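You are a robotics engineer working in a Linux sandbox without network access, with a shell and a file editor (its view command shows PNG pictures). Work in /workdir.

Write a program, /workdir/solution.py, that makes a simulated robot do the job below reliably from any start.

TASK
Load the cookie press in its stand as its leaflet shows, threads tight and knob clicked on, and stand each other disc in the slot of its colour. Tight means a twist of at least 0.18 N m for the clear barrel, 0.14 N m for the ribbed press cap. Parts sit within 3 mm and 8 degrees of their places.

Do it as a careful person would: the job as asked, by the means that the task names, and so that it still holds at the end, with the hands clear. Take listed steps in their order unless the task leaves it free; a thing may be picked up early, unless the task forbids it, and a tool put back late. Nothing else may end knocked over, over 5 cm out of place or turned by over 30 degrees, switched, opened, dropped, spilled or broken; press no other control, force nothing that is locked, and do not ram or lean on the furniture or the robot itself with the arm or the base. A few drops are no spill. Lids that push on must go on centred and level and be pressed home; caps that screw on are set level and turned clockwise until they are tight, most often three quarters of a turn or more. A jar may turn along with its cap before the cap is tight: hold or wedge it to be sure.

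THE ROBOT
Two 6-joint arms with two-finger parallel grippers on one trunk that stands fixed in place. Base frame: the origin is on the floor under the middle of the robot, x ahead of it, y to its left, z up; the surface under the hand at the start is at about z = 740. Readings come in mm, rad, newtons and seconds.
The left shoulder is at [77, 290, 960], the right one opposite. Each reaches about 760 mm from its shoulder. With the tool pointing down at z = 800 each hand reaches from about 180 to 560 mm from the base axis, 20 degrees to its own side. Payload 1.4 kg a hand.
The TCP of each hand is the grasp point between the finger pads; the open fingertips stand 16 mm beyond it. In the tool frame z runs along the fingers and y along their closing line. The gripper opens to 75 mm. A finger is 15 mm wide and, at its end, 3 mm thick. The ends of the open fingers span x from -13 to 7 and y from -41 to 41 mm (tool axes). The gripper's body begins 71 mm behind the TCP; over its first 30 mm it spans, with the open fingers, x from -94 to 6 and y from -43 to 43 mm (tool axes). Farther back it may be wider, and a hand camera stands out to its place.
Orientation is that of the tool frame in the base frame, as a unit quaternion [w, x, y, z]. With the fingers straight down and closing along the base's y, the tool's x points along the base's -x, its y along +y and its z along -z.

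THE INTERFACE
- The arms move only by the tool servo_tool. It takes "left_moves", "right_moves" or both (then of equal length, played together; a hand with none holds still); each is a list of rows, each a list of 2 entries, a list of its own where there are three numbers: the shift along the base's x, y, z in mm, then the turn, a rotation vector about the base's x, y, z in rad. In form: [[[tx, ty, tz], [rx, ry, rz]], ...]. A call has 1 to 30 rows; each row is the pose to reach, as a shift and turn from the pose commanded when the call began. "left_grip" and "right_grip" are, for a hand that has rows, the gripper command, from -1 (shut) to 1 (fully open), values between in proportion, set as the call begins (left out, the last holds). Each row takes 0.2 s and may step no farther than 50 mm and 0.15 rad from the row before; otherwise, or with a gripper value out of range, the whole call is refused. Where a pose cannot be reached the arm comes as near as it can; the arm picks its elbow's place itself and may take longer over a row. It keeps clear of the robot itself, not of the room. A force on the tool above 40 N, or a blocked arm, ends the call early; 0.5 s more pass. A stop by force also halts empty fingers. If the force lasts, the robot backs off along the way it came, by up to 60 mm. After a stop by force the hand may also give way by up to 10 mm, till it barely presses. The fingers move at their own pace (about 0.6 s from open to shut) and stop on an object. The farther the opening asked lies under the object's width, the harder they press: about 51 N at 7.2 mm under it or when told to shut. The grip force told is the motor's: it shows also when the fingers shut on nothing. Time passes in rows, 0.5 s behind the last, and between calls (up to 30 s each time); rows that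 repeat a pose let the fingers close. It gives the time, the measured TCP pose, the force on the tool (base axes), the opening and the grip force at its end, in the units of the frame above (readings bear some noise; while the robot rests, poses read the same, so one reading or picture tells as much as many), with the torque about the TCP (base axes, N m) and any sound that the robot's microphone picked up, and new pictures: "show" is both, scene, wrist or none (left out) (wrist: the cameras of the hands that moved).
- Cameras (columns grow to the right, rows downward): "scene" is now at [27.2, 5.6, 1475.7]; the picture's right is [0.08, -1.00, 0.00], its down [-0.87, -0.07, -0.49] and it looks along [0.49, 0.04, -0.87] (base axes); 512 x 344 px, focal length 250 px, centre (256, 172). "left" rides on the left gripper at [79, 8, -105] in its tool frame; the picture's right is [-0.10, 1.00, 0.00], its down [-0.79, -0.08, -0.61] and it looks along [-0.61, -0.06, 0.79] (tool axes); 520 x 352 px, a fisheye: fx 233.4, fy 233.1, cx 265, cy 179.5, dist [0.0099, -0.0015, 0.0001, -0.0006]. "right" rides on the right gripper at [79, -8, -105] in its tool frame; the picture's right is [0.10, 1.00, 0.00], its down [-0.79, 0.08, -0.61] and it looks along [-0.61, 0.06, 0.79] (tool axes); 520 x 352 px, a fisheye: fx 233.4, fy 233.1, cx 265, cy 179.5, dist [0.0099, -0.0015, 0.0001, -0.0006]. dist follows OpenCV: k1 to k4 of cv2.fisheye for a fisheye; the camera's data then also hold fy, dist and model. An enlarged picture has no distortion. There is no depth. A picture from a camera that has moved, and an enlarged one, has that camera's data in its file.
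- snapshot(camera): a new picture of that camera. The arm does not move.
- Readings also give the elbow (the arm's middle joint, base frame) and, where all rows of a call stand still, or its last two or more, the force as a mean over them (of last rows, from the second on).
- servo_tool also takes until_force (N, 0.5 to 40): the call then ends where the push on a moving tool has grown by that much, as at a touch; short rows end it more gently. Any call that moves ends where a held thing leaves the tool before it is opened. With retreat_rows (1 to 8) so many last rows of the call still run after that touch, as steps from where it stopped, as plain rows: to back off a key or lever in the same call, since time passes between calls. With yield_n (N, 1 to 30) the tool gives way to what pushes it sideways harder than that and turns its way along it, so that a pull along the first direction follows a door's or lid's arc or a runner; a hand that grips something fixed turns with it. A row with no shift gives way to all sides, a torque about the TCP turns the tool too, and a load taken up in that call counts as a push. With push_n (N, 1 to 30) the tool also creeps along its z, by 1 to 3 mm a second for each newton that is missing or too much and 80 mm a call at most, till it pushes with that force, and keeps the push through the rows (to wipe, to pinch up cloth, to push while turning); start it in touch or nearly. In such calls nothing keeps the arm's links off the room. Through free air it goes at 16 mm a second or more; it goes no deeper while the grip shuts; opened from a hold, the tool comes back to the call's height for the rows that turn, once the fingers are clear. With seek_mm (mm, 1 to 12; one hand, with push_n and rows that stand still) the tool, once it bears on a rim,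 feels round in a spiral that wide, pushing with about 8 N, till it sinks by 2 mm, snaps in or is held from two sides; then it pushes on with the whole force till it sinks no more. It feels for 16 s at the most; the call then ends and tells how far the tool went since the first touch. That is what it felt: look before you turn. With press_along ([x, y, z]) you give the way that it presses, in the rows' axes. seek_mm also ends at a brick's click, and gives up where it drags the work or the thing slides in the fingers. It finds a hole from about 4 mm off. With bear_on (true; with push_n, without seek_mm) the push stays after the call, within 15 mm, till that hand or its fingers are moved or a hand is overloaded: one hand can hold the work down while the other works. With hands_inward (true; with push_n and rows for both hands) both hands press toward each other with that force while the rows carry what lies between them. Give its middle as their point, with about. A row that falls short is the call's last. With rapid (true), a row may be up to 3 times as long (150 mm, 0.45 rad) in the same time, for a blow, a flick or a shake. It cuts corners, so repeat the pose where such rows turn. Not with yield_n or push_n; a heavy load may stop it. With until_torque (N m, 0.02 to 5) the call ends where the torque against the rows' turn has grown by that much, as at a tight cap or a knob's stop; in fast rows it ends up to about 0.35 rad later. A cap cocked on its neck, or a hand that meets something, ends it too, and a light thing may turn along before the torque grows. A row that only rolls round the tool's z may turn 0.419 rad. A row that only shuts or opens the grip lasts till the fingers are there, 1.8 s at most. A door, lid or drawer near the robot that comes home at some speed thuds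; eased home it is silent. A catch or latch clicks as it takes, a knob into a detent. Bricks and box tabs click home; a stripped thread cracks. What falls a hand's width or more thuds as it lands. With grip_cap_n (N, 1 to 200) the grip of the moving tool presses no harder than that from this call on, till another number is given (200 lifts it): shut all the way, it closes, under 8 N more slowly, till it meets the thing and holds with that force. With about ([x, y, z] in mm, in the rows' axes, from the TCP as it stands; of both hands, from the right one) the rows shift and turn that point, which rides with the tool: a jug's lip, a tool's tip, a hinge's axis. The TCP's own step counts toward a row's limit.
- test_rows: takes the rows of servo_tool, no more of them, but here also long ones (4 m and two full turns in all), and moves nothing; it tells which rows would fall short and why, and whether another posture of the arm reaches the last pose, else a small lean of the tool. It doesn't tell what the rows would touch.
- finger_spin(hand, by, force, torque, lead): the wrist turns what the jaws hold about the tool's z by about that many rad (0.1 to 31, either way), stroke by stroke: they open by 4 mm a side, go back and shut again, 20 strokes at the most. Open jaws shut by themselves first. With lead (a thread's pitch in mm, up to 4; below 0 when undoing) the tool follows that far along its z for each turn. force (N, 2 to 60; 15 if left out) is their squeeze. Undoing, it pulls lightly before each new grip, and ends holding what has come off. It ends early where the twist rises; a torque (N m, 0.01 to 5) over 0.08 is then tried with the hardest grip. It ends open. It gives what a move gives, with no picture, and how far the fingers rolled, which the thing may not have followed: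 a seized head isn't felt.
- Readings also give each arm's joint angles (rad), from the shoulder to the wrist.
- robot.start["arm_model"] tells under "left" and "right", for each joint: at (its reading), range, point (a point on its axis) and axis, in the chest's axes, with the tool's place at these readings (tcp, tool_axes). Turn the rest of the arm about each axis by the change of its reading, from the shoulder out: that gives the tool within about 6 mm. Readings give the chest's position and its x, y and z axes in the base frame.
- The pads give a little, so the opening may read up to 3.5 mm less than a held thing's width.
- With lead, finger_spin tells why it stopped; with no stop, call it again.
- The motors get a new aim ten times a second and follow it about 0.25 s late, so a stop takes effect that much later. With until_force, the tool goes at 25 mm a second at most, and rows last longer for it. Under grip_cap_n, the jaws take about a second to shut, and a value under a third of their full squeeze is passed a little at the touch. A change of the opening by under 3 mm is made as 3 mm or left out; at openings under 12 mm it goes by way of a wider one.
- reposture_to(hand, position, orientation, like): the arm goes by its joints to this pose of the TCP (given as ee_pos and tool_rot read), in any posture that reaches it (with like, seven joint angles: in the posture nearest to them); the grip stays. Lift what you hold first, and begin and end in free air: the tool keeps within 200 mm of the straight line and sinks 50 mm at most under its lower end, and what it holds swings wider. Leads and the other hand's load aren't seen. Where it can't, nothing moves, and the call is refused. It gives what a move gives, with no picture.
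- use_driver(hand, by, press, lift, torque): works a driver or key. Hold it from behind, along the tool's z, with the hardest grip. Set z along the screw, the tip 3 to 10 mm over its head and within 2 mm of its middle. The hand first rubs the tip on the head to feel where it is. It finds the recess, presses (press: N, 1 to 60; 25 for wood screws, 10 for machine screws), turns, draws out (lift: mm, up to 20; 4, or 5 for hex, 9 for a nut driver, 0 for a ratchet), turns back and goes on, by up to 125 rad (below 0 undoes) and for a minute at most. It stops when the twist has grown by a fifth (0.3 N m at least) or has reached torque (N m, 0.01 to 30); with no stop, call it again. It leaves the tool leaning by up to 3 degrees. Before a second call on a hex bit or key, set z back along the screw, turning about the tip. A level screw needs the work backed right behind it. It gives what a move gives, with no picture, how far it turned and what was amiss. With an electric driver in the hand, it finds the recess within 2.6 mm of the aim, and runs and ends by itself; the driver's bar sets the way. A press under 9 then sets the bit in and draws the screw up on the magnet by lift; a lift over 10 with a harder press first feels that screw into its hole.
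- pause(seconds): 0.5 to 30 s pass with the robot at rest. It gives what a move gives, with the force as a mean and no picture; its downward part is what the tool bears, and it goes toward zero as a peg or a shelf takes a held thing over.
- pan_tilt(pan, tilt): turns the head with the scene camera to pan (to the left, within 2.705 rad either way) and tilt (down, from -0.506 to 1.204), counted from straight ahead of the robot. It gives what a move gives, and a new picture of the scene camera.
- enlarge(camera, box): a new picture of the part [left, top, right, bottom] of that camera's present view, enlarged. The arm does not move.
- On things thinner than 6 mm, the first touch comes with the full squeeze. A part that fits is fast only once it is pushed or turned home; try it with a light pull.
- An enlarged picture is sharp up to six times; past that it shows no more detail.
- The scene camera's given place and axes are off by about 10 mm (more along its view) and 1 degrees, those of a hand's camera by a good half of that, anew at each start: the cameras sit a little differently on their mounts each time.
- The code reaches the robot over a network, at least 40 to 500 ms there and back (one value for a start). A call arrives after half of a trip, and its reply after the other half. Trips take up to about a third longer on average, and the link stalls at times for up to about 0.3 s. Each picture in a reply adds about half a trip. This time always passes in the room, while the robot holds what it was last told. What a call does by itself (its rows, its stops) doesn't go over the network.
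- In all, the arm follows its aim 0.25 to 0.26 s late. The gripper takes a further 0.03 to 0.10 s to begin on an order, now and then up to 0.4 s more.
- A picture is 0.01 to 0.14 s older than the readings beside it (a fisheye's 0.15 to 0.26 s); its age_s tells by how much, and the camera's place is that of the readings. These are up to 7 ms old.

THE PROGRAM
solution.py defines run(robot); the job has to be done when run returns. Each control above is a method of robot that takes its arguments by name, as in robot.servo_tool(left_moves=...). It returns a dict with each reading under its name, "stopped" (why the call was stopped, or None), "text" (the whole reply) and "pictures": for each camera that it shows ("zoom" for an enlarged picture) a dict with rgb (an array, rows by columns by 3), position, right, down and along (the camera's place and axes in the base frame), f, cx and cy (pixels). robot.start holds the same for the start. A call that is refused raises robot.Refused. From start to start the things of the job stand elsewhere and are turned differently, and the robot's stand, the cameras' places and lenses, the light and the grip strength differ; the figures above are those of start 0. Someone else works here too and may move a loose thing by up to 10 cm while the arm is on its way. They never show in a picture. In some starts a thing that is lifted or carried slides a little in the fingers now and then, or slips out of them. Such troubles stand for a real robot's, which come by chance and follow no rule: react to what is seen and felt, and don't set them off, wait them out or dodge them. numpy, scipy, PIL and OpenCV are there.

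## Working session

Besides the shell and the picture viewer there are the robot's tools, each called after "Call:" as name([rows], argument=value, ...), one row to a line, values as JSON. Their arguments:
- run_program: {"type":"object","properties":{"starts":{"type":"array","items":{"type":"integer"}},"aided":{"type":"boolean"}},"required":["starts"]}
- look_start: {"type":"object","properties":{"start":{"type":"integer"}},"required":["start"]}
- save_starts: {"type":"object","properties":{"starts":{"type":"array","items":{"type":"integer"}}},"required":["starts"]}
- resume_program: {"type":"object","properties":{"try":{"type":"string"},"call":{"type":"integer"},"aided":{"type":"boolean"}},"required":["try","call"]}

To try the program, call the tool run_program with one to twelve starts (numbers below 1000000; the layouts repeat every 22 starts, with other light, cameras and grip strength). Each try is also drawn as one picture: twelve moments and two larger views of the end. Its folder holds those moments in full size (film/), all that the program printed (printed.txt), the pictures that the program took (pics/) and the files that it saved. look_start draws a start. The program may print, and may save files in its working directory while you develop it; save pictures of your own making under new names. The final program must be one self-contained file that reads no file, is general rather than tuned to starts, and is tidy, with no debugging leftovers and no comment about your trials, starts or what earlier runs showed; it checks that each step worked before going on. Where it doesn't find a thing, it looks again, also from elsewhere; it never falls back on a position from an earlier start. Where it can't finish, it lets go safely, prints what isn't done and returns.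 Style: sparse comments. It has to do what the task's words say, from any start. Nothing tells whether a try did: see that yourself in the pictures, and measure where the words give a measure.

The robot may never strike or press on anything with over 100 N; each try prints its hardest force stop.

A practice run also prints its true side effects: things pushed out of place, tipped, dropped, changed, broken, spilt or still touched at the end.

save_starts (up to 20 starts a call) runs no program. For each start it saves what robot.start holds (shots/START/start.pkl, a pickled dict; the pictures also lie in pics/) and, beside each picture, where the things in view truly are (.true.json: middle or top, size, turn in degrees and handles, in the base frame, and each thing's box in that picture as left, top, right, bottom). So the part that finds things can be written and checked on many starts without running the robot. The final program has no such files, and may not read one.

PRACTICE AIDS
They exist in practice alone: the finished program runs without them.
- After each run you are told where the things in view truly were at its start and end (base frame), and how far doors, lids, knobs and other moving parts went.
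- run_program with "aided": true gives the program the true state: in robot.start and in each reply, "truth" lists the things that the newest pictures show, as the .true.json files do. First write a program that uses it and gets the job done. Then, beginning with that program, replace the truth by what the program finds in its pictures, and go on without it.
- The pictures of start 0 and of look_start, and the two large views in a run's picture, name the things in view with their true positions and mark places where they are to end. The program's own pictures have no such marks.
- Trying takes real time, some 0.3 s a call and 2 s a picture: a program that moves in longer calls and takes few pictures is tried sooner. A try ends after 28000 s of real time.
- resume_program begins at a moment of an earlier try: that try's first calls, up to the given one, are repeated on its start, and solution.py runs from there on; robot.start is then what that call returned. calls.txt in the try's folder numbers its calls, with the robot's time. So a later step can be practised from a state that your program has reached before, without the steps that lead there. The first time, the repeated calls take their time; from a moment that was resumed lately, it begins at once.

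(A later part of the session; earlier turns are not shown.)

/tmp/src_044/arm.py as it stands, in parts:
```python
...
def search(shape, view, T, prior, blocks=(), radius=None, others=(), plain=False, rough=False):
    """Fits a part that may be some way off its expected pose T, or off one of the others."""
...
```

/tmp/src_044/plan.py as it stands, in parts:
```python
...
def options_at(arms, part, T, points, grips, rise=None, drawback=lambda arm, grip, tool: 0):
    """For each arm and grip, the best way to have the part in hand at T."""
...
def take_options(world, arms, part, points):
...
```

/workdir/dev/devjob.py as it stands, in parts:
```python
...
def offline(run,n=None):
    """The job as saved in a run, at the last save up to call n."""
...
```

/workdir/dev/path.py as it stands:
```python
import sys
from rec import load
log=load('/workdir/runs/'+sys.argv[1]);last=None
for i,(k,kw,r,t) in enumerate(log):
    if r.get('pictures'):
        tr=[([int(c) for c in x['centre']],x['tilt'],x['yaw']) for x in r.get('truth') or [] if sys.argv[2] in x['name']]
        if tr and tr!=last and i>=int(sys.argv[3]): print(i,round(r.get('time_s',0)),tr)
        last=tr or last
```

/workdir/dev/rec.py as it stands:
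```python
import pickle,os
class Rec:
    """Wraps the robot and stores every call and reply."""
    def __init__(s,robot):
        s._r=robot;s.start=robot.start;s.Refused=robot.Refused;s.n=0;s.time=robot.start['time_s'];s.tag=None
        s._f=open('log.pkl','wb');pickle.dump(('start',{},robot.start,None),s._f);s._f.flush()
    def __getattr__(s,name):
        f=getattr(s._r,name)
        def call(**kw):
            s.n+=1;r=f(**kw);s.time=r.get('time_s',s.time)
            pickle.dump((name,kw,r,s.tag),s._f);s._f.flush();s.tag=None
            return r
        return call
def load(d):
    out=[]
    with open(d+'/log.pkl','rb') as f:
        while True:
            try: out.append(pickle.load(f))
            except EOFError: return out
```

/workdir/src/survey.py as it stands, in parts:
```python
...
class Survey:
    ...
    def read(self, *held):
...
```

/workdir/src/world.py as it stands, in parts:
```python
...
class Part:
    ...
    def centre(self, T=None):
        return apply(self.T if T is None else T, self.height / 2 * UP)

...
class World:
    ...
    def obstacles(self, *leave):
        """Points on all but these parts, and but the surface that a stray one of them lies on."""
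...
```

Call:
run_program(starts=[160,161,162,163,164,165,166,167], aided=true)

```text
start 160: the program ran to its end; ended at 623 s after 356 calls; force stops 0; side effects: none; picture: runs/047_start160/film.png
truly, at the start (base frame, mm): slate press stand middle [448.0, -150.0, 755.0], turned -93.0 degrees; nozzle ring middle [324.0, -14.0, 750.0], turned 34.0 degrees; tree disc middle [350.0, 206.0, 759.0], turned -116.0 degrees; chilled dough log middle [320.0, -195.0, 765.0], turned -165.0 degrees; press piston middle [341.0, -303.0, 779.0], turned -100.0 degrees; star disc middle [581.0, -178.0, 769.0], turned 7.0 degrees; heart disc middle [572.0, -106.0, 769.0], turned 7.0 degrees; fish disc middle [586.0, -214.0, 769.0], turned 7.0 degrees; shell disc middle [577.0, -142.0, 769.0], turned 7.0 degrees; clear barrel middle [472.0, 122.0, 764.0], turned 169.0 degrees; ribbed press cap middle [477.0, -403.0, 748.0], turned -170.0 degrees; black palm knob middle [616.0, -412.0, 754.0], turned 51.0 degrees; disc rest middle [350.0, 206.0, 749.0], turned 64.0 degrees; dough coaster middle [375.0, -435.0, 742.0], turned 90.0 degrees; purple lead middle [365.0, 320.0, 742.0]; white disc holder middle [579.0, -160.0, 749.0], turned -83.0 degrees
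truly, at the end (base frame, mm): slate press stand middle [448.0, -150.0, 755.0], turned -93.0 degrees; nozzle ring middle [452.0, -65.0, 772.0], turned 27.0 degrees; tree disc middle [449.0, -65.0, 776.0], turned -134.0 degrees; chilled dough log middle [320.0, -195.0, 765.0], turned -165.0 degrees; press piston middle [341.0, -303.0, 779.0], turned -100.0 degrees; star disc middle [581.0, -178.0, 769.0], turned 7.0 degrees; heart disc middle [572.0, -106.0, 769.0], turned 7.0 degrees; fish disc middle [586.0, -214.0, 769.0], turned 7.0 degrees; shell disc middle [577.0, -142.0, 769.0], turned 7.0 degrees; clear barrel middle [309.0, 0.0, 787.0], turned 151.0 degrees; ribbed press cap middle [477.0, -403.0, 748.0], turned -170.0 degrees; black palm knob middle [616.0, -412.0, 754.0], turned 51.0 degrees; dough coaster middle [375.0, -435.0, 742.0], turned 90.0 degrees; blue lead middle [365.0, 436.0, 742.0]; purple lead middle [365.0, 320.0, 742.0]; blue flat plug middle [462.0, 462.0, 745.0], turned -90.0 degrees
the clear barrel is not where it was

start 161: the program ran to its end; ended at 395 s after 226 calls; force stops 0; side effects: none; picture: runs/047_start161/film.png
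truly, at the start (base frame, mm): slate press stand middle [399.0, 39.0, 755.0], turned -87.0 degrees; nozzle ring middle [273.0, 59.0, 750.0], turned -146.0 degrees; tree disc middle [369.0, 247.0, 759.0], turned -127.0 degrees; chilled dough log middle [396.0, -309.0, 765.0], turned 180.0 degrees; press piston middle [238.0, -211.0, 779.0], turned 96.0 degrees; star disc middle [516.0, -30.0, 769.0], turned -7.0 degrees; heart disc middle [525.0, 42.0, 769.0], turned -7.0 degrees; fish disc middle [512.0, -66.0, 769.0], turned -7.0 degrees; shell disc middle [521.0, 6.0, 769.0], turned -7.0 degrees; clear barrel middle [572.0, 159.0, 764.0], turned 86.0 degrees; ribbed press cap middle [432.0, -159.0, 748.0], turned -163.0 degrees; black palm knob middle [350.0, -186.0, 754.0], turned 140.0 degrees; disc rest middle [369.0, 247.0, 749.0], turned 53.0 degrees; dough coaster middle [325.0, -285.0, 742.0], turned 90.0 degrees; white disc holder middle [519.0, -12.0, 749.0], turned -97.0 degrees; purple round plug middle [413.0, 444.0, 746.0], turned -90.0 degrees
truly, at the end (base frame, mm): slate press stand middle [399.0, 39.0, 755.0], turned -87.0 degrees; nozzle ring middle [394.0, 124.0, 772.0], turned -148.0 degrees; tree disc middle [394.0, 124.0, 770.0], turned -142.0 degrees; chilled dough log middle [396.0, -309.0, 765.0], turned 180.0 degrees; press piston middle [238.0, -211.0, 779.0], turned 96.0 degrees; star disc middle [516.0, -30.0, 769.0], turned -7.0 degrees; heart disc middle [525.0, 42.0, 769.0], turned -7.0 degrees; fish disc middle [512.0, -66.0, 769.0], turned -7.0 degrees; shell disc middle [521.0, 6.0, 769.0], turned -7.0 degrees; clear barrel middle [394.0, 124.0, 819.0], turned -124.0 degrees; ribbed press cap middle [432.0, -159.0,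 748.0], turned -163.0 degrees; black palm knob middle [350.0, -186.0, 754.0], turned 140.0 degrees; disc rest middle [369.0, 247.0, 749.0], turned 53.0 degrees; white disc holder middle [519.0, -12.0, 749.0], turned -97.0 degrees; cookie press leaflet middle [706.0, 22.0, 873.0], turned -95.0 degrees; purple round plug middle [413.0, 444.0, 746.0], turned -90.0 degrees

start 162: the program ran to its end; ended at 203 s after 97 calls; force stops 0; side effects: none; picture: runs/047_start162/film.png
truly, at the start (base frame, mm): slate press stand middle [402.0, -28.0, 755.0], turned 92.0 degrees; nozzle ring middle [505.0, 122.0, 750.0], turned -96.0 degrees; tree disc middle [288.0, 109.0, 759.0], turned -83.0 degrees; chilled dough log middle [416.0, -438.0, 765.0], turned -139.0 degrees; press piston middle [331.0, -212.0, 779.0], turned -116.0 degrees; star disc middle [523.0, -51.0, 769.0], turned 0.0 degrees; heart disc middle [523.0, 21.0, 769.0], turned 0.0 degrees; fish disc middle [523.0, -87.0, 769.0], turned 0.0 degrees; shell disc middle [523.0, -15.0, 769.0], turned 0.0 degrees; clear barrel middle [467.0, 206.0, 764.0], turned -156.0 degrees; ribbed press cap middle [288.0, -82.0, 748.0], turned -96.0 degrees; black palm knob middle [497.0, -326.0, 754.0], turned 33.0 degrees; disc rest middle [288.0, 109.0, 749.0], turned 97.0 degrees; dough coaster middle [325.0, -385.0, 742.0], turned 90.0 degrees; white disc holder middle [523.0, -33.0, 749.0], turned -90.0 degrees; purple lead middle [315.0, 370.0, 742.0]
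truly, at the end (base frame, mm): slate press stand middle [402.0, -28.0, 755.0], turned 92.0 degrees; nozzle ring middle [405.0, -113.0, 772.0], turned -148.0 degrees; tree disc middle [319.0, 112.0, 750.0], turned -85.0 degrees; chilled dough log middle [416.0, -438.0, 765.0], turned -139.0 degrees; press piston middle [331.0, -212.0, 779.0], turned -116.0 degrees; star disc middle [523.0, -51.0, 769.0], turned 0.0 degrees; heart disc middle [523.0, 21.0, 769.0], turned 0.0 degrees; fish disc middle [523.0, -87.0, 769.0], turned 0.0 degrees; shell disc middle [523.0, -15.0, 769.0], turned 0.0 degrees; clear barrel middle [467.0, 206.0, 764.0], turned -156.0 degrees; ribbed press cap middle [288.0, -82.0, 748.0], turned -96.0 degrees; black palm knob middle [497.0, -326.0, 754.0], turned 33.0 degrees; blue lead middle [315.0, 486.0, 742.0]; purple lead middle [315.0, 370.0, 742.0]; dough coaster middle [325.0, -385.0, 742.0], turned 90.0 degrees; blue round plug middle [413.0, 460.0, 746.0], turned -90.0 degrees
no way to take the tree disc to its place

start 163: the program ran to its end; ended at 326 s after 172 calls; force stops 0; side effects: none; picture: runs/047_start163/film.png
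truly, at the start (base frame, mm): slate press stand middle [457.0, 56.0, 755.0], turned 53.0 degrees; nozzle ring middle [515.0, 260.0, 750.0], turned -94.0 degrees; tree disc middle [425.0, 320.0, 759.0], turned -90.0 degrees; chilled dough log middle [355.0, -309.0, 765.0], turned 148.0 degrees; press piston middle [467.0, -130.0, 779.0], turned -165.0 degrees; star disc middle [632.0, 40.0, 769.0], turned 3.0 degrees; heart disc middle [628.0, 112.0, 769.0], turned 3.0 degrees; fish disc middle [634.0, 4.0, 769.0], turned 3.0 degrees; shell disc middle [630.0, 76.0, 769.0], turned 3.0 degrees; clear barrel middle [338.0, 333.0, 764.0], turned 54.0 degrees; ribbed press cap middle [588.0, -275.0, 748.0], turned 38.0 degrees; black palm knob middle [634.0, -126.0, 754.0], turned -167.0 degrees; disc rest middle [425.0, 320.0, 749.0], turned 90.0 degrees; dough coaster middle [425.0, -285.0, 742.0], turned 90.0 degrees; white disc holder middle [631.0, 58.0, 749.0], turned -87.0 degrees; purple lead middle [415.0, 470.0, 742.0]
truly, at the end (base frame, mm): slate press stand middle [457.0, 56.0, 755.0], turned 53.0 degrees; nozzle ring middle [406.0, -12.0, 772.0], turned -129.0 degrees; tree disc middle [406.0, -12.0, 770.0], turned -138.0 degrees; chilled dough log middle [355.0, -309.0, 765.0], turned 148.0 degrees; press piston middle [467.0, -130.0, 779.0], turned -165.0 degrees; star disc middle [632.0, 40.0, 769.0], turned 3.0 degrees; heart disc middle [628.0, 112.0, 769.0], turned 3.0 degrees; fish disc middle [634.0, 4.0, 769.0], turned 3.0 degrees; shell disc middle [630.0, 76.0, 769.0], turned 3.0 degrees; clear barrel middle [406.0, -12.0, 819.0], turned 116.0 degrees; ribbed press cap middle [588.0, -275.0, 748.0], turned 38.0 degrees; black palm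 knob middle [634.0, -126.0, 754.0], turned -167.0 degrees; white disc holder middle [631.0, 58.0, 749.0], turned -87.0 degrees; dough coaster middle [425.0, -285.0, 742.0], turned 90.0 degrees; disc rest middle [425.0, 320.0, 749.0], turned 90.0 degrees; cookie press leaflet middle [799.0, -69.0, 873.0], turned -87.0 degrees

start 164: the program ran to its end; ended at 247 s after 137 calls; force stops 0; side effects: none; picture: runs/047_start164/film.png
truly, at the start (base frame, mm): slate press stand middle [410.0, 39.0, 755.0], turned -91.0 degrees; nozzle ring middle [304.0, 357.0, 750.0], turned -7.0 degrees; tree disc middle [407.0, 366.0, 759.0], turned -98.0 degrees; chilled dough log middle [588.0, -306.0, 765.0], turned 82.0 degrees; press piston middle [263.0, -206.0, 779.0], turned -161.0 degrees; star disc middle [534.0, 15.0, 769.0], turned 6.0 degrees; heart disc middle [526.0, 86.0, 769.0], turned 6.0 degrees; fish disc middle [538.0, -21.0, 769.0], turned 6.0 degrees; shell disc middle [530.0, 50.0, 769.0], turned 6.0 degrees; clear barrel middle [461.0, 241.0, 764.0], turned 160.0 degrees; ribbed press cap middle [276.0, -37.0, 748.0], turned 133.0 degrees; black palm knob middle [441.0, -179.0, 754.0], turned 65.0 degrees; dough coaster middle [325.0, -285.0, 742.0], turned 90.0 degrees; white disc holder middle [532.0, 32.0, 749.0], turned -84.0 degrees; disc rest middle [407.0, 366.0, 749.0], turned 82.0 degrees; purple round plug middle [413.0, 444.0, 746.0], turned -90.0 degrees
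truly, at the end (base frame, mm): slate press stand middle [410.0, 39.0, 755.0], turned -91.0 degrees; nozzle ring middle [412.0, 124.0, 772.0], turned -33.0 degrees; tree disc middle [412.0, 124.0, 770.0], turned -104.0 degrees; chilled dough log middle [588.0, -306.0, 765.0], turned 82.0 degrees; press piston middle [263.0, -206.0, 779.0], turned -161.0 degrees; star disc middle [534.0, 15.0, 769.0], turned 6.0 degrees; heart disc middle [526.0, 86.0, 769.0], turned 6.0 degrees; fish disc middle [538.0, -21.0, 769.0], turned 6.0 degrees; shell disc middle [530.0, 50.0, 769.0], turned 6.0 degrees; clear barrel middle [412.0, 124.0, 819.0], turned 47.0 degrees; ribbed press cap middle [276.0, -37.0, 748.0], turned 133.0 degrees; black palm knob middle [441.0, -179.0, 754.0], turned 65.0 degrees; white disc holder middle [532.0, 32.0, 749.0], turned -84.0 degrees; disc rest middle [407.0, 366.0, 749.0], turned 82.0 degrees; cookie press leaflet middle [698.0, -29.0, 873.0], turned -86.0 degrees; purple round plug middle [413.0, 444.0, 746.0], turned -90.0 degrees

start 165: the program ran to its end; ended at 159 s after 106 calls; force stops 0; side effects: none; picture: runs/047_start165/film.png
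truly, at the start (base frame, mm): slate press stand middle [400.0, -14.0, 755.0], turned -135.0 degrees; nozzle ring middle [571.0, 244.0, 750.0], turned 99.0 degrees; tree disc middle [389.0, 243.0, 759.0], turned -88.0 degrees; chilled dough log middle [306.0, -340.0, 765.0], turned 178.0 degrees; press piston middle [359.0, -190.0, 779.0], turned -35.0 degrees; star disc middle [593.0, -12.0, 769.0], turned -7.0 degrees; heart disc middle [602.0, 59.0, 769.0], turned -7.0 degrees; fish disc middle [588.0, -48.0, 769.0], turned -7.0 degrees; shell disc middle [597.0, 24.0, 769.0], turned -7.0 degrees; clear barrel middle [399.0, 350.0, 765.0], turned -4.0 degrees; ribbed press cap middle [460.0, -227.0, 748.0], turned -50.0 degrees; black palm knob middle [551.0, -262.0, 754.0], turned 33.0 degrees; disc rest middle [389.0, 243.0, 749.0], turned 92.0 degrees; dough coaster middle [375.0, -335.0, 742.0], turned 90.0 degrees; white disc holder middle [595.0, 6.0, 749.0], turned -97.0 degrees; purple lead middle [365.0, 420.0, 742.0]
truly, at the end (base frame, mm): slate press stand middle [400.0, -14.0, 755.0], turned -135.0 degrees; nozzle ring middle [460.0, 46.0, 773.0], turned 46.0 degrees; tree disc middle [460.0, 45.0, 770.0], turned -104.0 degrees; chilled dough log middle [306.0, -340.0, 765.0], turned 178.0 degrees; press piston middle [359.0, -190.0, 779.0], turned -35.0 degrees; star disc middle [593.0, -12.0, 769.0], turned -7.0 degrees; heart disc middle [602.0, 59.0, 769.0], turned -7.0 degrees; fish disc middle [588.0, -48.0, 769.0], turned -7.0 degrees; shell disc middle [597.0, 24.0, 769.0], turned -7.0 degrees; clear barrel middle [399.0, 350.0, 765.0], turned -4.0 degrees; ribbed press cap middle [460.0, -227.0, 748.0], turned -50.0 degrees; black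 palm knob middle [551.0, -262.0, 754.0], turned 33.0 degrees; white disc holder middle [595.0, 6.0, 749.0], turned -97.0 degrees; disc rest middle [389.0, 243.0, 749.0], turned 92.0 degrees; cookie press leaflet middle [764.0, 28.0, 873.0], turned -92.0 degrees; purple round plug middle [463.0, 394.0, 746.0], turned -90.0 degrees

start 166: the program ran to its end; ended at 162 s after 101 calls; force stops 0; side effects: none; picture: runs/047_start166/film.png
truly, at the start (base frame, mm): slate press stand middle [343.0, -40.0, 755.0], turned 97.0 degrees; nozzle ring middle [536.0, 163.0, 750.0], turned -5.0 degrees; tree disc middle [367.0, 222.0, 759.0], turned -109.0 degrees; chilled dough log middle [428.0, -226.0, 765.0], turned 101.0 degrees; press piston middle [587.0, -268.0, 779.0], turned -39.0 degrees; star disc middle [490.0, 11.0, 769.0], turned 12.0 degrees; heart disc middle [476.0, 82.0, 769.0], turned 12.0 degrees; fish disc middle [497.0, -24.0, 769.0], turned 12.0 degrees; shell disc middle [483.0, 47.0, 769.0], turned 12.0 degrees; clear barrel middle [604.0, 39.0, 764.0], turned 169.0 degrees; ribbed press cap middle [465.0, -147.0, 748.0], turned 63.0 degrees; black palm knob middle [305.0, -257.0, 754.0], turned -166.0 degrees; white disc holder middle [487.0, 29.0, 749.0], turned -78.0 degrees; disc rest middle [367.0, 222.0, 749.0], turned 71.0 degrees; dough coaster middle [375.0, -385.0, 742.0], turned 90.0 degrees; purple lead middle [365.0, 370.0, 742.0]
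truly, at the end (base frame, mm): slate press stand middle [343.0, -40.0, 755.0], turned 97.0 degrees; nozzle ring middle [354.0, -125.0, 772.0], turned -22.0 degrees; tree disc middle [354.0, -124.0, 770.0], turned 164.0 degrees; chilled dough log middle [428.0, -226.0, 765.0], turned 101.0 degrees; press piston middle [587.0, -268.0, 779.0], turned -39.0 degrees; star disc middle [490.0, 11.0, 769.0], turned 12.0 degrees; heart disc middle [476.0, 82.0, 769.0], turned 12.0 degrees; fish disc middle [497.0, -24.0, 769.0], turned 12.0 degrees; shell disc middle [483.0, 47.0, 769.0], turned 12.0 degrees; clear barrel middle [604.0, 39.0, 764.0], turned 169.0 degrees; ribbed press cap middle [465.0, -147.0, 748.0], turned 63.0 degrees; black palm knob middle [305.0, -257.0, 754.0], turned -166.0 degrees; white disc holder middle [487.0, 29.0, 749.0], turned -78.0 degrees; dough coaster middle [375.0, -385.0, 742.0], turned 90.0 degrees; disc rest middle [367.0, 222.0, 749.0], turned 71.0 degrees; blue lead middle [364.0, 486.0, 742.0]

start 167: the program ran to its end; ended at 156 s after 102 calls; force stops 0; side effects: none; picture: runs/047_start167/film.png
truly, at the start (base frame, mm): slate press stand middle [421.0, -9.0, 755.0], turned -83.0 degrees; nozzle ring middle [285.0, 311.0, 750.0], turned -60.0 degrees; tree disc middle [274.0, 199.0, 759.0], turned -59.0 degrees; chilled dough log middle [466.0, -194.0, 765.0], turned -77.0 degrees; press piston middle [610.0, -347.0, 779.0], turned -67.0 degrees; star disc middle [548.0, -115.0, 769.0], turned 1.0 degrees; heart disc middle [546.0, -43.0, 769.0], turned 1.0 degrees; fish disc middle [549.0, -151.0, 769.0], turned 1.0 degrees; shell disc middle [547.0, -79.0, 769.0], turned 1.0 degrees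; clear barrel middle [438.0, 252.0, 764.0], turned -16.0 degrees; ribbed press cap middle [267.0, -108.0, 748.0], turned 33.0 degrees; black palm knob middle [291.0, -193.0, 754.0], turned -16.0 degrees; disc rest middle [274.0, 199.0, 749.0], turned 121.0 degrees; dough coaster middle [325.0, -335.0, 742.0], turned 90.0 degrees; purple round plug middle [413.0, 394.0, 746.0], turned -90.0 degrees; purple lead middle [315.0, 420.0, 742.0]
truly, at the end (base frame, mm): slate press stand middle [421.0, -9.0, 755.0], turned -83.0 degrees; nozzle ring middle [411.0, 75.0, 772.0], turned -144.0 degrees; tree disc middle [411.0, 75.0, 770.0], turned -112.0 degrees; chilled dough log middle [466.0, -194.0, 765.0], turned -77.0 degrees; press piston middle [610.0, -347.0, 779.0], turned -67.0 degrees; star disc middle [548.0, -115.0, 769.0], turned 1.0 degrees; heart disc middle [546.0, -43.0, 769.0], turned 1.0 degrees; fish disc middle [549.0, -151.0, 769.0], turned 1.0 degrees; shell disc middle [547.0, -79.0, 769.0], turned 1.0 degrees; clear barrel middle [438.0, 252.0, 764.0], turned -16.0 degrees; ribbed press cap middle [267.0, -108.0, 748.0], turned 33.0 degrees; black palm knob middle [291.0, -193.0, 754.0], turned -16.0 degrees; disc rest middle [274.0, 199.0, 749.0], turned 121.0 degrees; white disc holder middle [547.0, -97.0, 749.0], turned -89.0 degrees; purple round plug middle [413.0, 394.0, 746.0], turned -90.0 degrees; cookie press leaflet middle [726.0, -74.0, 873.0], turned -91.0 degrees
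```

```bash
cd /workdir && . dev/env && for s in 160 161 162 163 164 165 166 167; do echo == $s; grep -E "INJECT|on ring|TROUBLE" runs/047_start$s/notes.txt | head -6 | cut -c1-100 | tr '\n' ';'; echo " dips: $(grep -c dipped runs/047_start$s/notes.txt)"; python3 dev/path.py 047_start$s tree 50 | sed 's/ 0 \[(/ /; s/, -\?[0-9.]*)\]//' | tail -n 9 | tr '\n' ';'; echo; done; grep -vE "stand sup|survey" runs/047_start162/notes.txt | sed -n 14,30p | cut -c1-130
```

```text
== 160
 67   109 INJECT offset [-5.7, -2.0, 0.0] [-5.1 -1.9 0.7|0.1 -0.1 -0.1]; 70   113 on ring [[0.0, 0.0], [0.5, -3.9], [0.9, 9.7]];189   286 TROUBLE the clear barrel does not go in;198   301 TROUBLE no way to take the clear barrel to its place;309   509 TROUBLE the clear barrel does not go in;324   544 TROUBLE the clear barrel is not where it was; dips: 22
53 [447, -65, 809], 0;55 [453, -66, 791], 0;58 [456, -68, 786], 1;70 [449, -65, 776], 28;
== 161
 73   114 INJECT offset [-6.9, 1.4, 0.0] [-6.0 1.8 1.5|0.0 0.1 -0.1]; 76   117 on ring [[0.2, -1.4], [0.7, -5.2], [0.7, 10.0]]; dips: 12
76 [391, 125, 779], 41;123 [391, 125, 779], 34;129 [391, 125, 778], 24;138 [391, 125, 777], 24;148 [391, 125, 778], 24;163 [391, 125, 778], 24;180 [391, 125, 777], 24;190 [395, 124, 770], 0;226 [394, 124, 770], 0;
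== 162
 53    98 TROUBLE stopped in row 3 (right hand): the held thing left the tool; the commanded pose is; 63   116 TROUBLE no way to take the tree disc to its place; 71   136 TROUBLE no way to take the tree disc to its place; 79   155 TROUBLE no way to take the tree disc to its place; 87   174 TROUBLE no way to take the tree disc to its place; 95   193 TROUBLE no way to take the tree disc to its place; dips: 1
58 108 [([319, 112, 750], 23;
== 163
 97   156 INJECT offset [2.2, -6.1, 0.0] [2.8 -4.6 2.0|-0.0 -0.0 0.0];100   159 on ring [[0.0, 0.0], [0.6, -4.7], [0.8, 9.8]]; dips: 7
78 [405, -11, 808], 1;80 [408, -15, 792], 1;88 [408, -13, 785], 1;100 [408, -14, 778], 32;132 [408, -14, 779], 28;139 [409, -14, 779], 26;172 [406, -12, 770], 0;
== 164
 65   103 INJECT offset [6.7, 3.3, 0.0] [7.3 1.8 0.9|-0.1 -0.2 -0.1]; 68   106 on ring [[0.2, -1.4], [-0.7, 5.2], [0.7, 10.0]]; dips: 3
52 [410, 122, 812], 0;54 [411, 121, 793], 1;61 [412, 124, 787], 0;68 [415, 125, 779], 43;98 [411, 124, 770], 0;137 [412, 124, 770], 0;
== 165
 71   111 INJECT offset [-11.7, 2.8, 0.0] [-11.5 4.5 2.3|0.1 -0.0 0.1]; 74   114 on ring [[0.0, 3.0], [-0.0, -12.0], [1.0, 14.5]]; 74   114 TROUBLE the tree disc is not down in its seat;106   159 on ring [[0.0, 0.0], [-0.0, 0.0], [1.0, 0.0]]; dips: 3
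56 [461, 44, 814], 0;58 [462, 44, 790], 1;62 [462, 45, 786], 0;74 [448, 51, 784], 0;90 [462, 47, 812], 1;92 [462, 46, 791], 1;95 [461, 45, 784], 0;106 [460, 45, 770], 0;
== 166
 62   105 INJECT offset [-3.6, -16.6, 0.0] [-3.2 -16.3 2.3|0.0 -0.2 -0.3]; 65   107 on ring [[0.0, -18.0], [-0.0, 3.0], [1.0, 14.5]]; 65   107 TROUBLE the tree disc is not down in its seat;101   161 on ring [[-0.0, 0.0], [-0.0, 0.0], [1.0, 0.0]]; dips: 3
52 [353, -125, 809], 0;54 [354, -127, 789], 0;57 [354, -126, 786], 0;65 [351, -141, 784], 0;84 [355, -122, 817], 5;86 [355, -124, 795], 1;92 [357, -123, 790], 1;101 [354, -124, 770], 0;
== 167
 63   102 INJECT offset [17.2, 15.3, 0.0] [15.9 15.1 -0.9|0.3 0.4 0.1]; 66   104 on ring [[0.0, -12.0], [0.0, 18.0], [1.0, 14.5]]; 66   104 TROUBLE the tree disc is not down in its seat;102   155 on ring [[-0.0, 0.0], [0.0, 0.0], [1.0, 0.0]]; dips: 3
56 [405, 75, 809], 0;58 [411, 73, 790], 1;61 [412, 75, 786], 1;66 [428, 90, 784], 0;87 [411, 75, 811], 0;89 [413, 74, 792], 1;91 [411, 75, 786], 0;102 [411, 75, 770], 0;
 40    70 == save tree disc
 40    70 plan tree disc right above 8 0.05 0.36 None None
 43    83 tree disc sup 0.83/80 [1.7 3.9 4.1|0.4 -0.1 0.2]
 46    86 tree disc sup 0.88/78 [0.4 -0.3 0.4|0.0 0.3 -0.1]
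 51    93 at grasp [0.4 0.6 2.9|0.0 -0.2 0.1]
 52    95 gripped 46.40 13.10 [0.1 0.3 2.4|-0.1 -0.1 0.0]
 53    98 TROUBLE stopped in row 3 (right hand): the held thing left the tool; the commanded pose is now the measured one
 61   108 == save tree disc
 63   116 leaning 0.96 0.96 3
 63   116 tree disc sup 0.96/46 [-0.7 -0.1 -0.6|-17.1 -4.6 -40.9]
 63   116 TROUBLE no way to take the tree disc to its place
 69   128 == save tree disc
 71   136 leaning 0.96 0.92 3
 71   136 tree disc sup 0.96/46 [-0.2 -0.3 -0.4|0.0 -0.0 -3.3]
 71   136 TROUBLE no way to take the tree disc to its place
 77   147 == save tree disc
 79   155 leaning 0.96 0.90 3
```

```bash
cd /workdir && . dev/env && python3 - <<'E'
import glob,re,numpy as np
z=[]
for f in sorted(glob.glob('runs/0[34]*/notes.txt')):
    L=open(f).read().split('\n');name=None
    for i,l in enumerate(L):
        m=re.search(r'plan (\w+ \w+|piston) (left|right) (\w+)',l)
        if m: name=(m[1],m[3])
        if 'at grasp' in l and name==('tree disc','above') and 'gripped' in L[i+1]:
            v=re.findall(r'-?\d+\.\d+',l);w=re.findall(r'-?\d+\.\d+',L[i+1]);z.append((float(v[2]),float(w[0]),float(w[4]),f[5:17],l.split()[0], 'TROUBLE' in L[i+2]))
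z.sort();print(len(z));print(z[:6]);print(z[-12:])
E
cat > /tmp/q13.py <<'E'
from devjob import *
j,log=offline('047_start162',69)
w=j.world;p=w.parts['tree disc'];print(p.T.round(2),w.rest.round(1)[:3,3])
pts=w.obstacles(p)
print(len(take_options(w,j.arms,p,pts)),len(options_at(j.arms,p,p.T,pts,p.grips)),len(options_at(j.arms,p,p.T,pts[np.linalg.norm(pts-p.centre(),axis=1)>90],p.grips)))
c=w.fixtures['clutter'];print((c[np.linalg.norm(c-p.centre(),axis=1)<60]-p.centre()).round()[:8])
for i in range(44,53):
    k,kw,r,t=log[i]
    if 'right_ee_pos' in r: print(i,k,len(kw.get('right_moves',[])),r['right_ee_pos'],r['right_force'],r['right_width'])
E
python3 /tmp/q13.py
```

```text
107
[(-1.3, 47.0, -1.2, '034_start76/', '62', False), (-1.3, 47.2, -1.2, '041_start120', '51', False), (-1.1, 47.0, -1.0, '042_start130', '60', False), (-0.9, 47.0, -0.9, '044_start136', '55', False), (-0.8, 47.0, -0.9, '044_start135', '46', False), (-0.7, 46.3, -0.1, '038_start108', '55', False)]
[(1.2, 46.4, 1.2, '042_start132', '52', False), (1.2, 46.7, 1.2, '041_start121', '57', False), (1.2, 46.9, 1.0, '047_start163', '74', False), (1.2, 46.9, 1.4, '038_start106', '58', False), (1.3, 46.4, 1.4, '046_start150', '44', False), (1.4, 46.2, 1.6, '042_start133', '148', False), (1.4, 46.9, 1.9, '046_start151', '57', False), (1.4, 47.0, 1.4, '044_start145', '73', False), (1.5, 46.2, 1.5, '038_start111', '49', False), (1.5, 46.4, 0.2, '042_start129', '52', False), (1.8, 46.3, 2.5, '034_start41/', '57', False), (2.9, 46.4, 2.4, '047_start162', '51', True)]
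[[  0.74   0.52  -0.42 328.98]
 [  0.55  -0.83  -0.07 112.07]
 [ -0.39  -0.17  -0.91 750.31]
 [  0.     0.     0.     1.  ]] [ 296.6  110.8  740. ]
0 0 0
[[ -2.  -1.  -9.]
 [ -3.   6.  -9.]
 [ -5.  12.  -9.]
 [ -8.  18.  -9.]
 [-13.  22.  -9.]
 [-19.  26.  -9.]
 [-25.  28.  -9.]
 [-32.  29.  -9.]]
44 servo_tool 3 [289.8, 105.1, 789.3] [0.5, 1.2, 2.2] 67.1
45 servo_tool 4 [290.6, 103.8, 774.7] [0.6, 1.5, 1.5] 67.1
47 servo_tool 3 [291.7, 101.9, 790.0] [2.3, 6.1, -3.6] 67.1
48 servo_tool 5 [292.7, 102.8, 775.5] [0.2, 1.5, 2.5] 67.1
49 servo_tool 3 [293.5, 103.2, 786.8] [-1.6, -1.6, -2.8] 67.1
50 servo_tool 5 [293.3, 103.3, 777.1] [1.0, 1.5, 1.3] 67.1
51 servo_tool 1 [292.1, 105.3, 779.3] [5.6, 8.5, -0.9] 67.1
52 servo_tool 1 [292.1, 104.8, 778.9] [-2.9, -5.6, -0.1] 46.4
```

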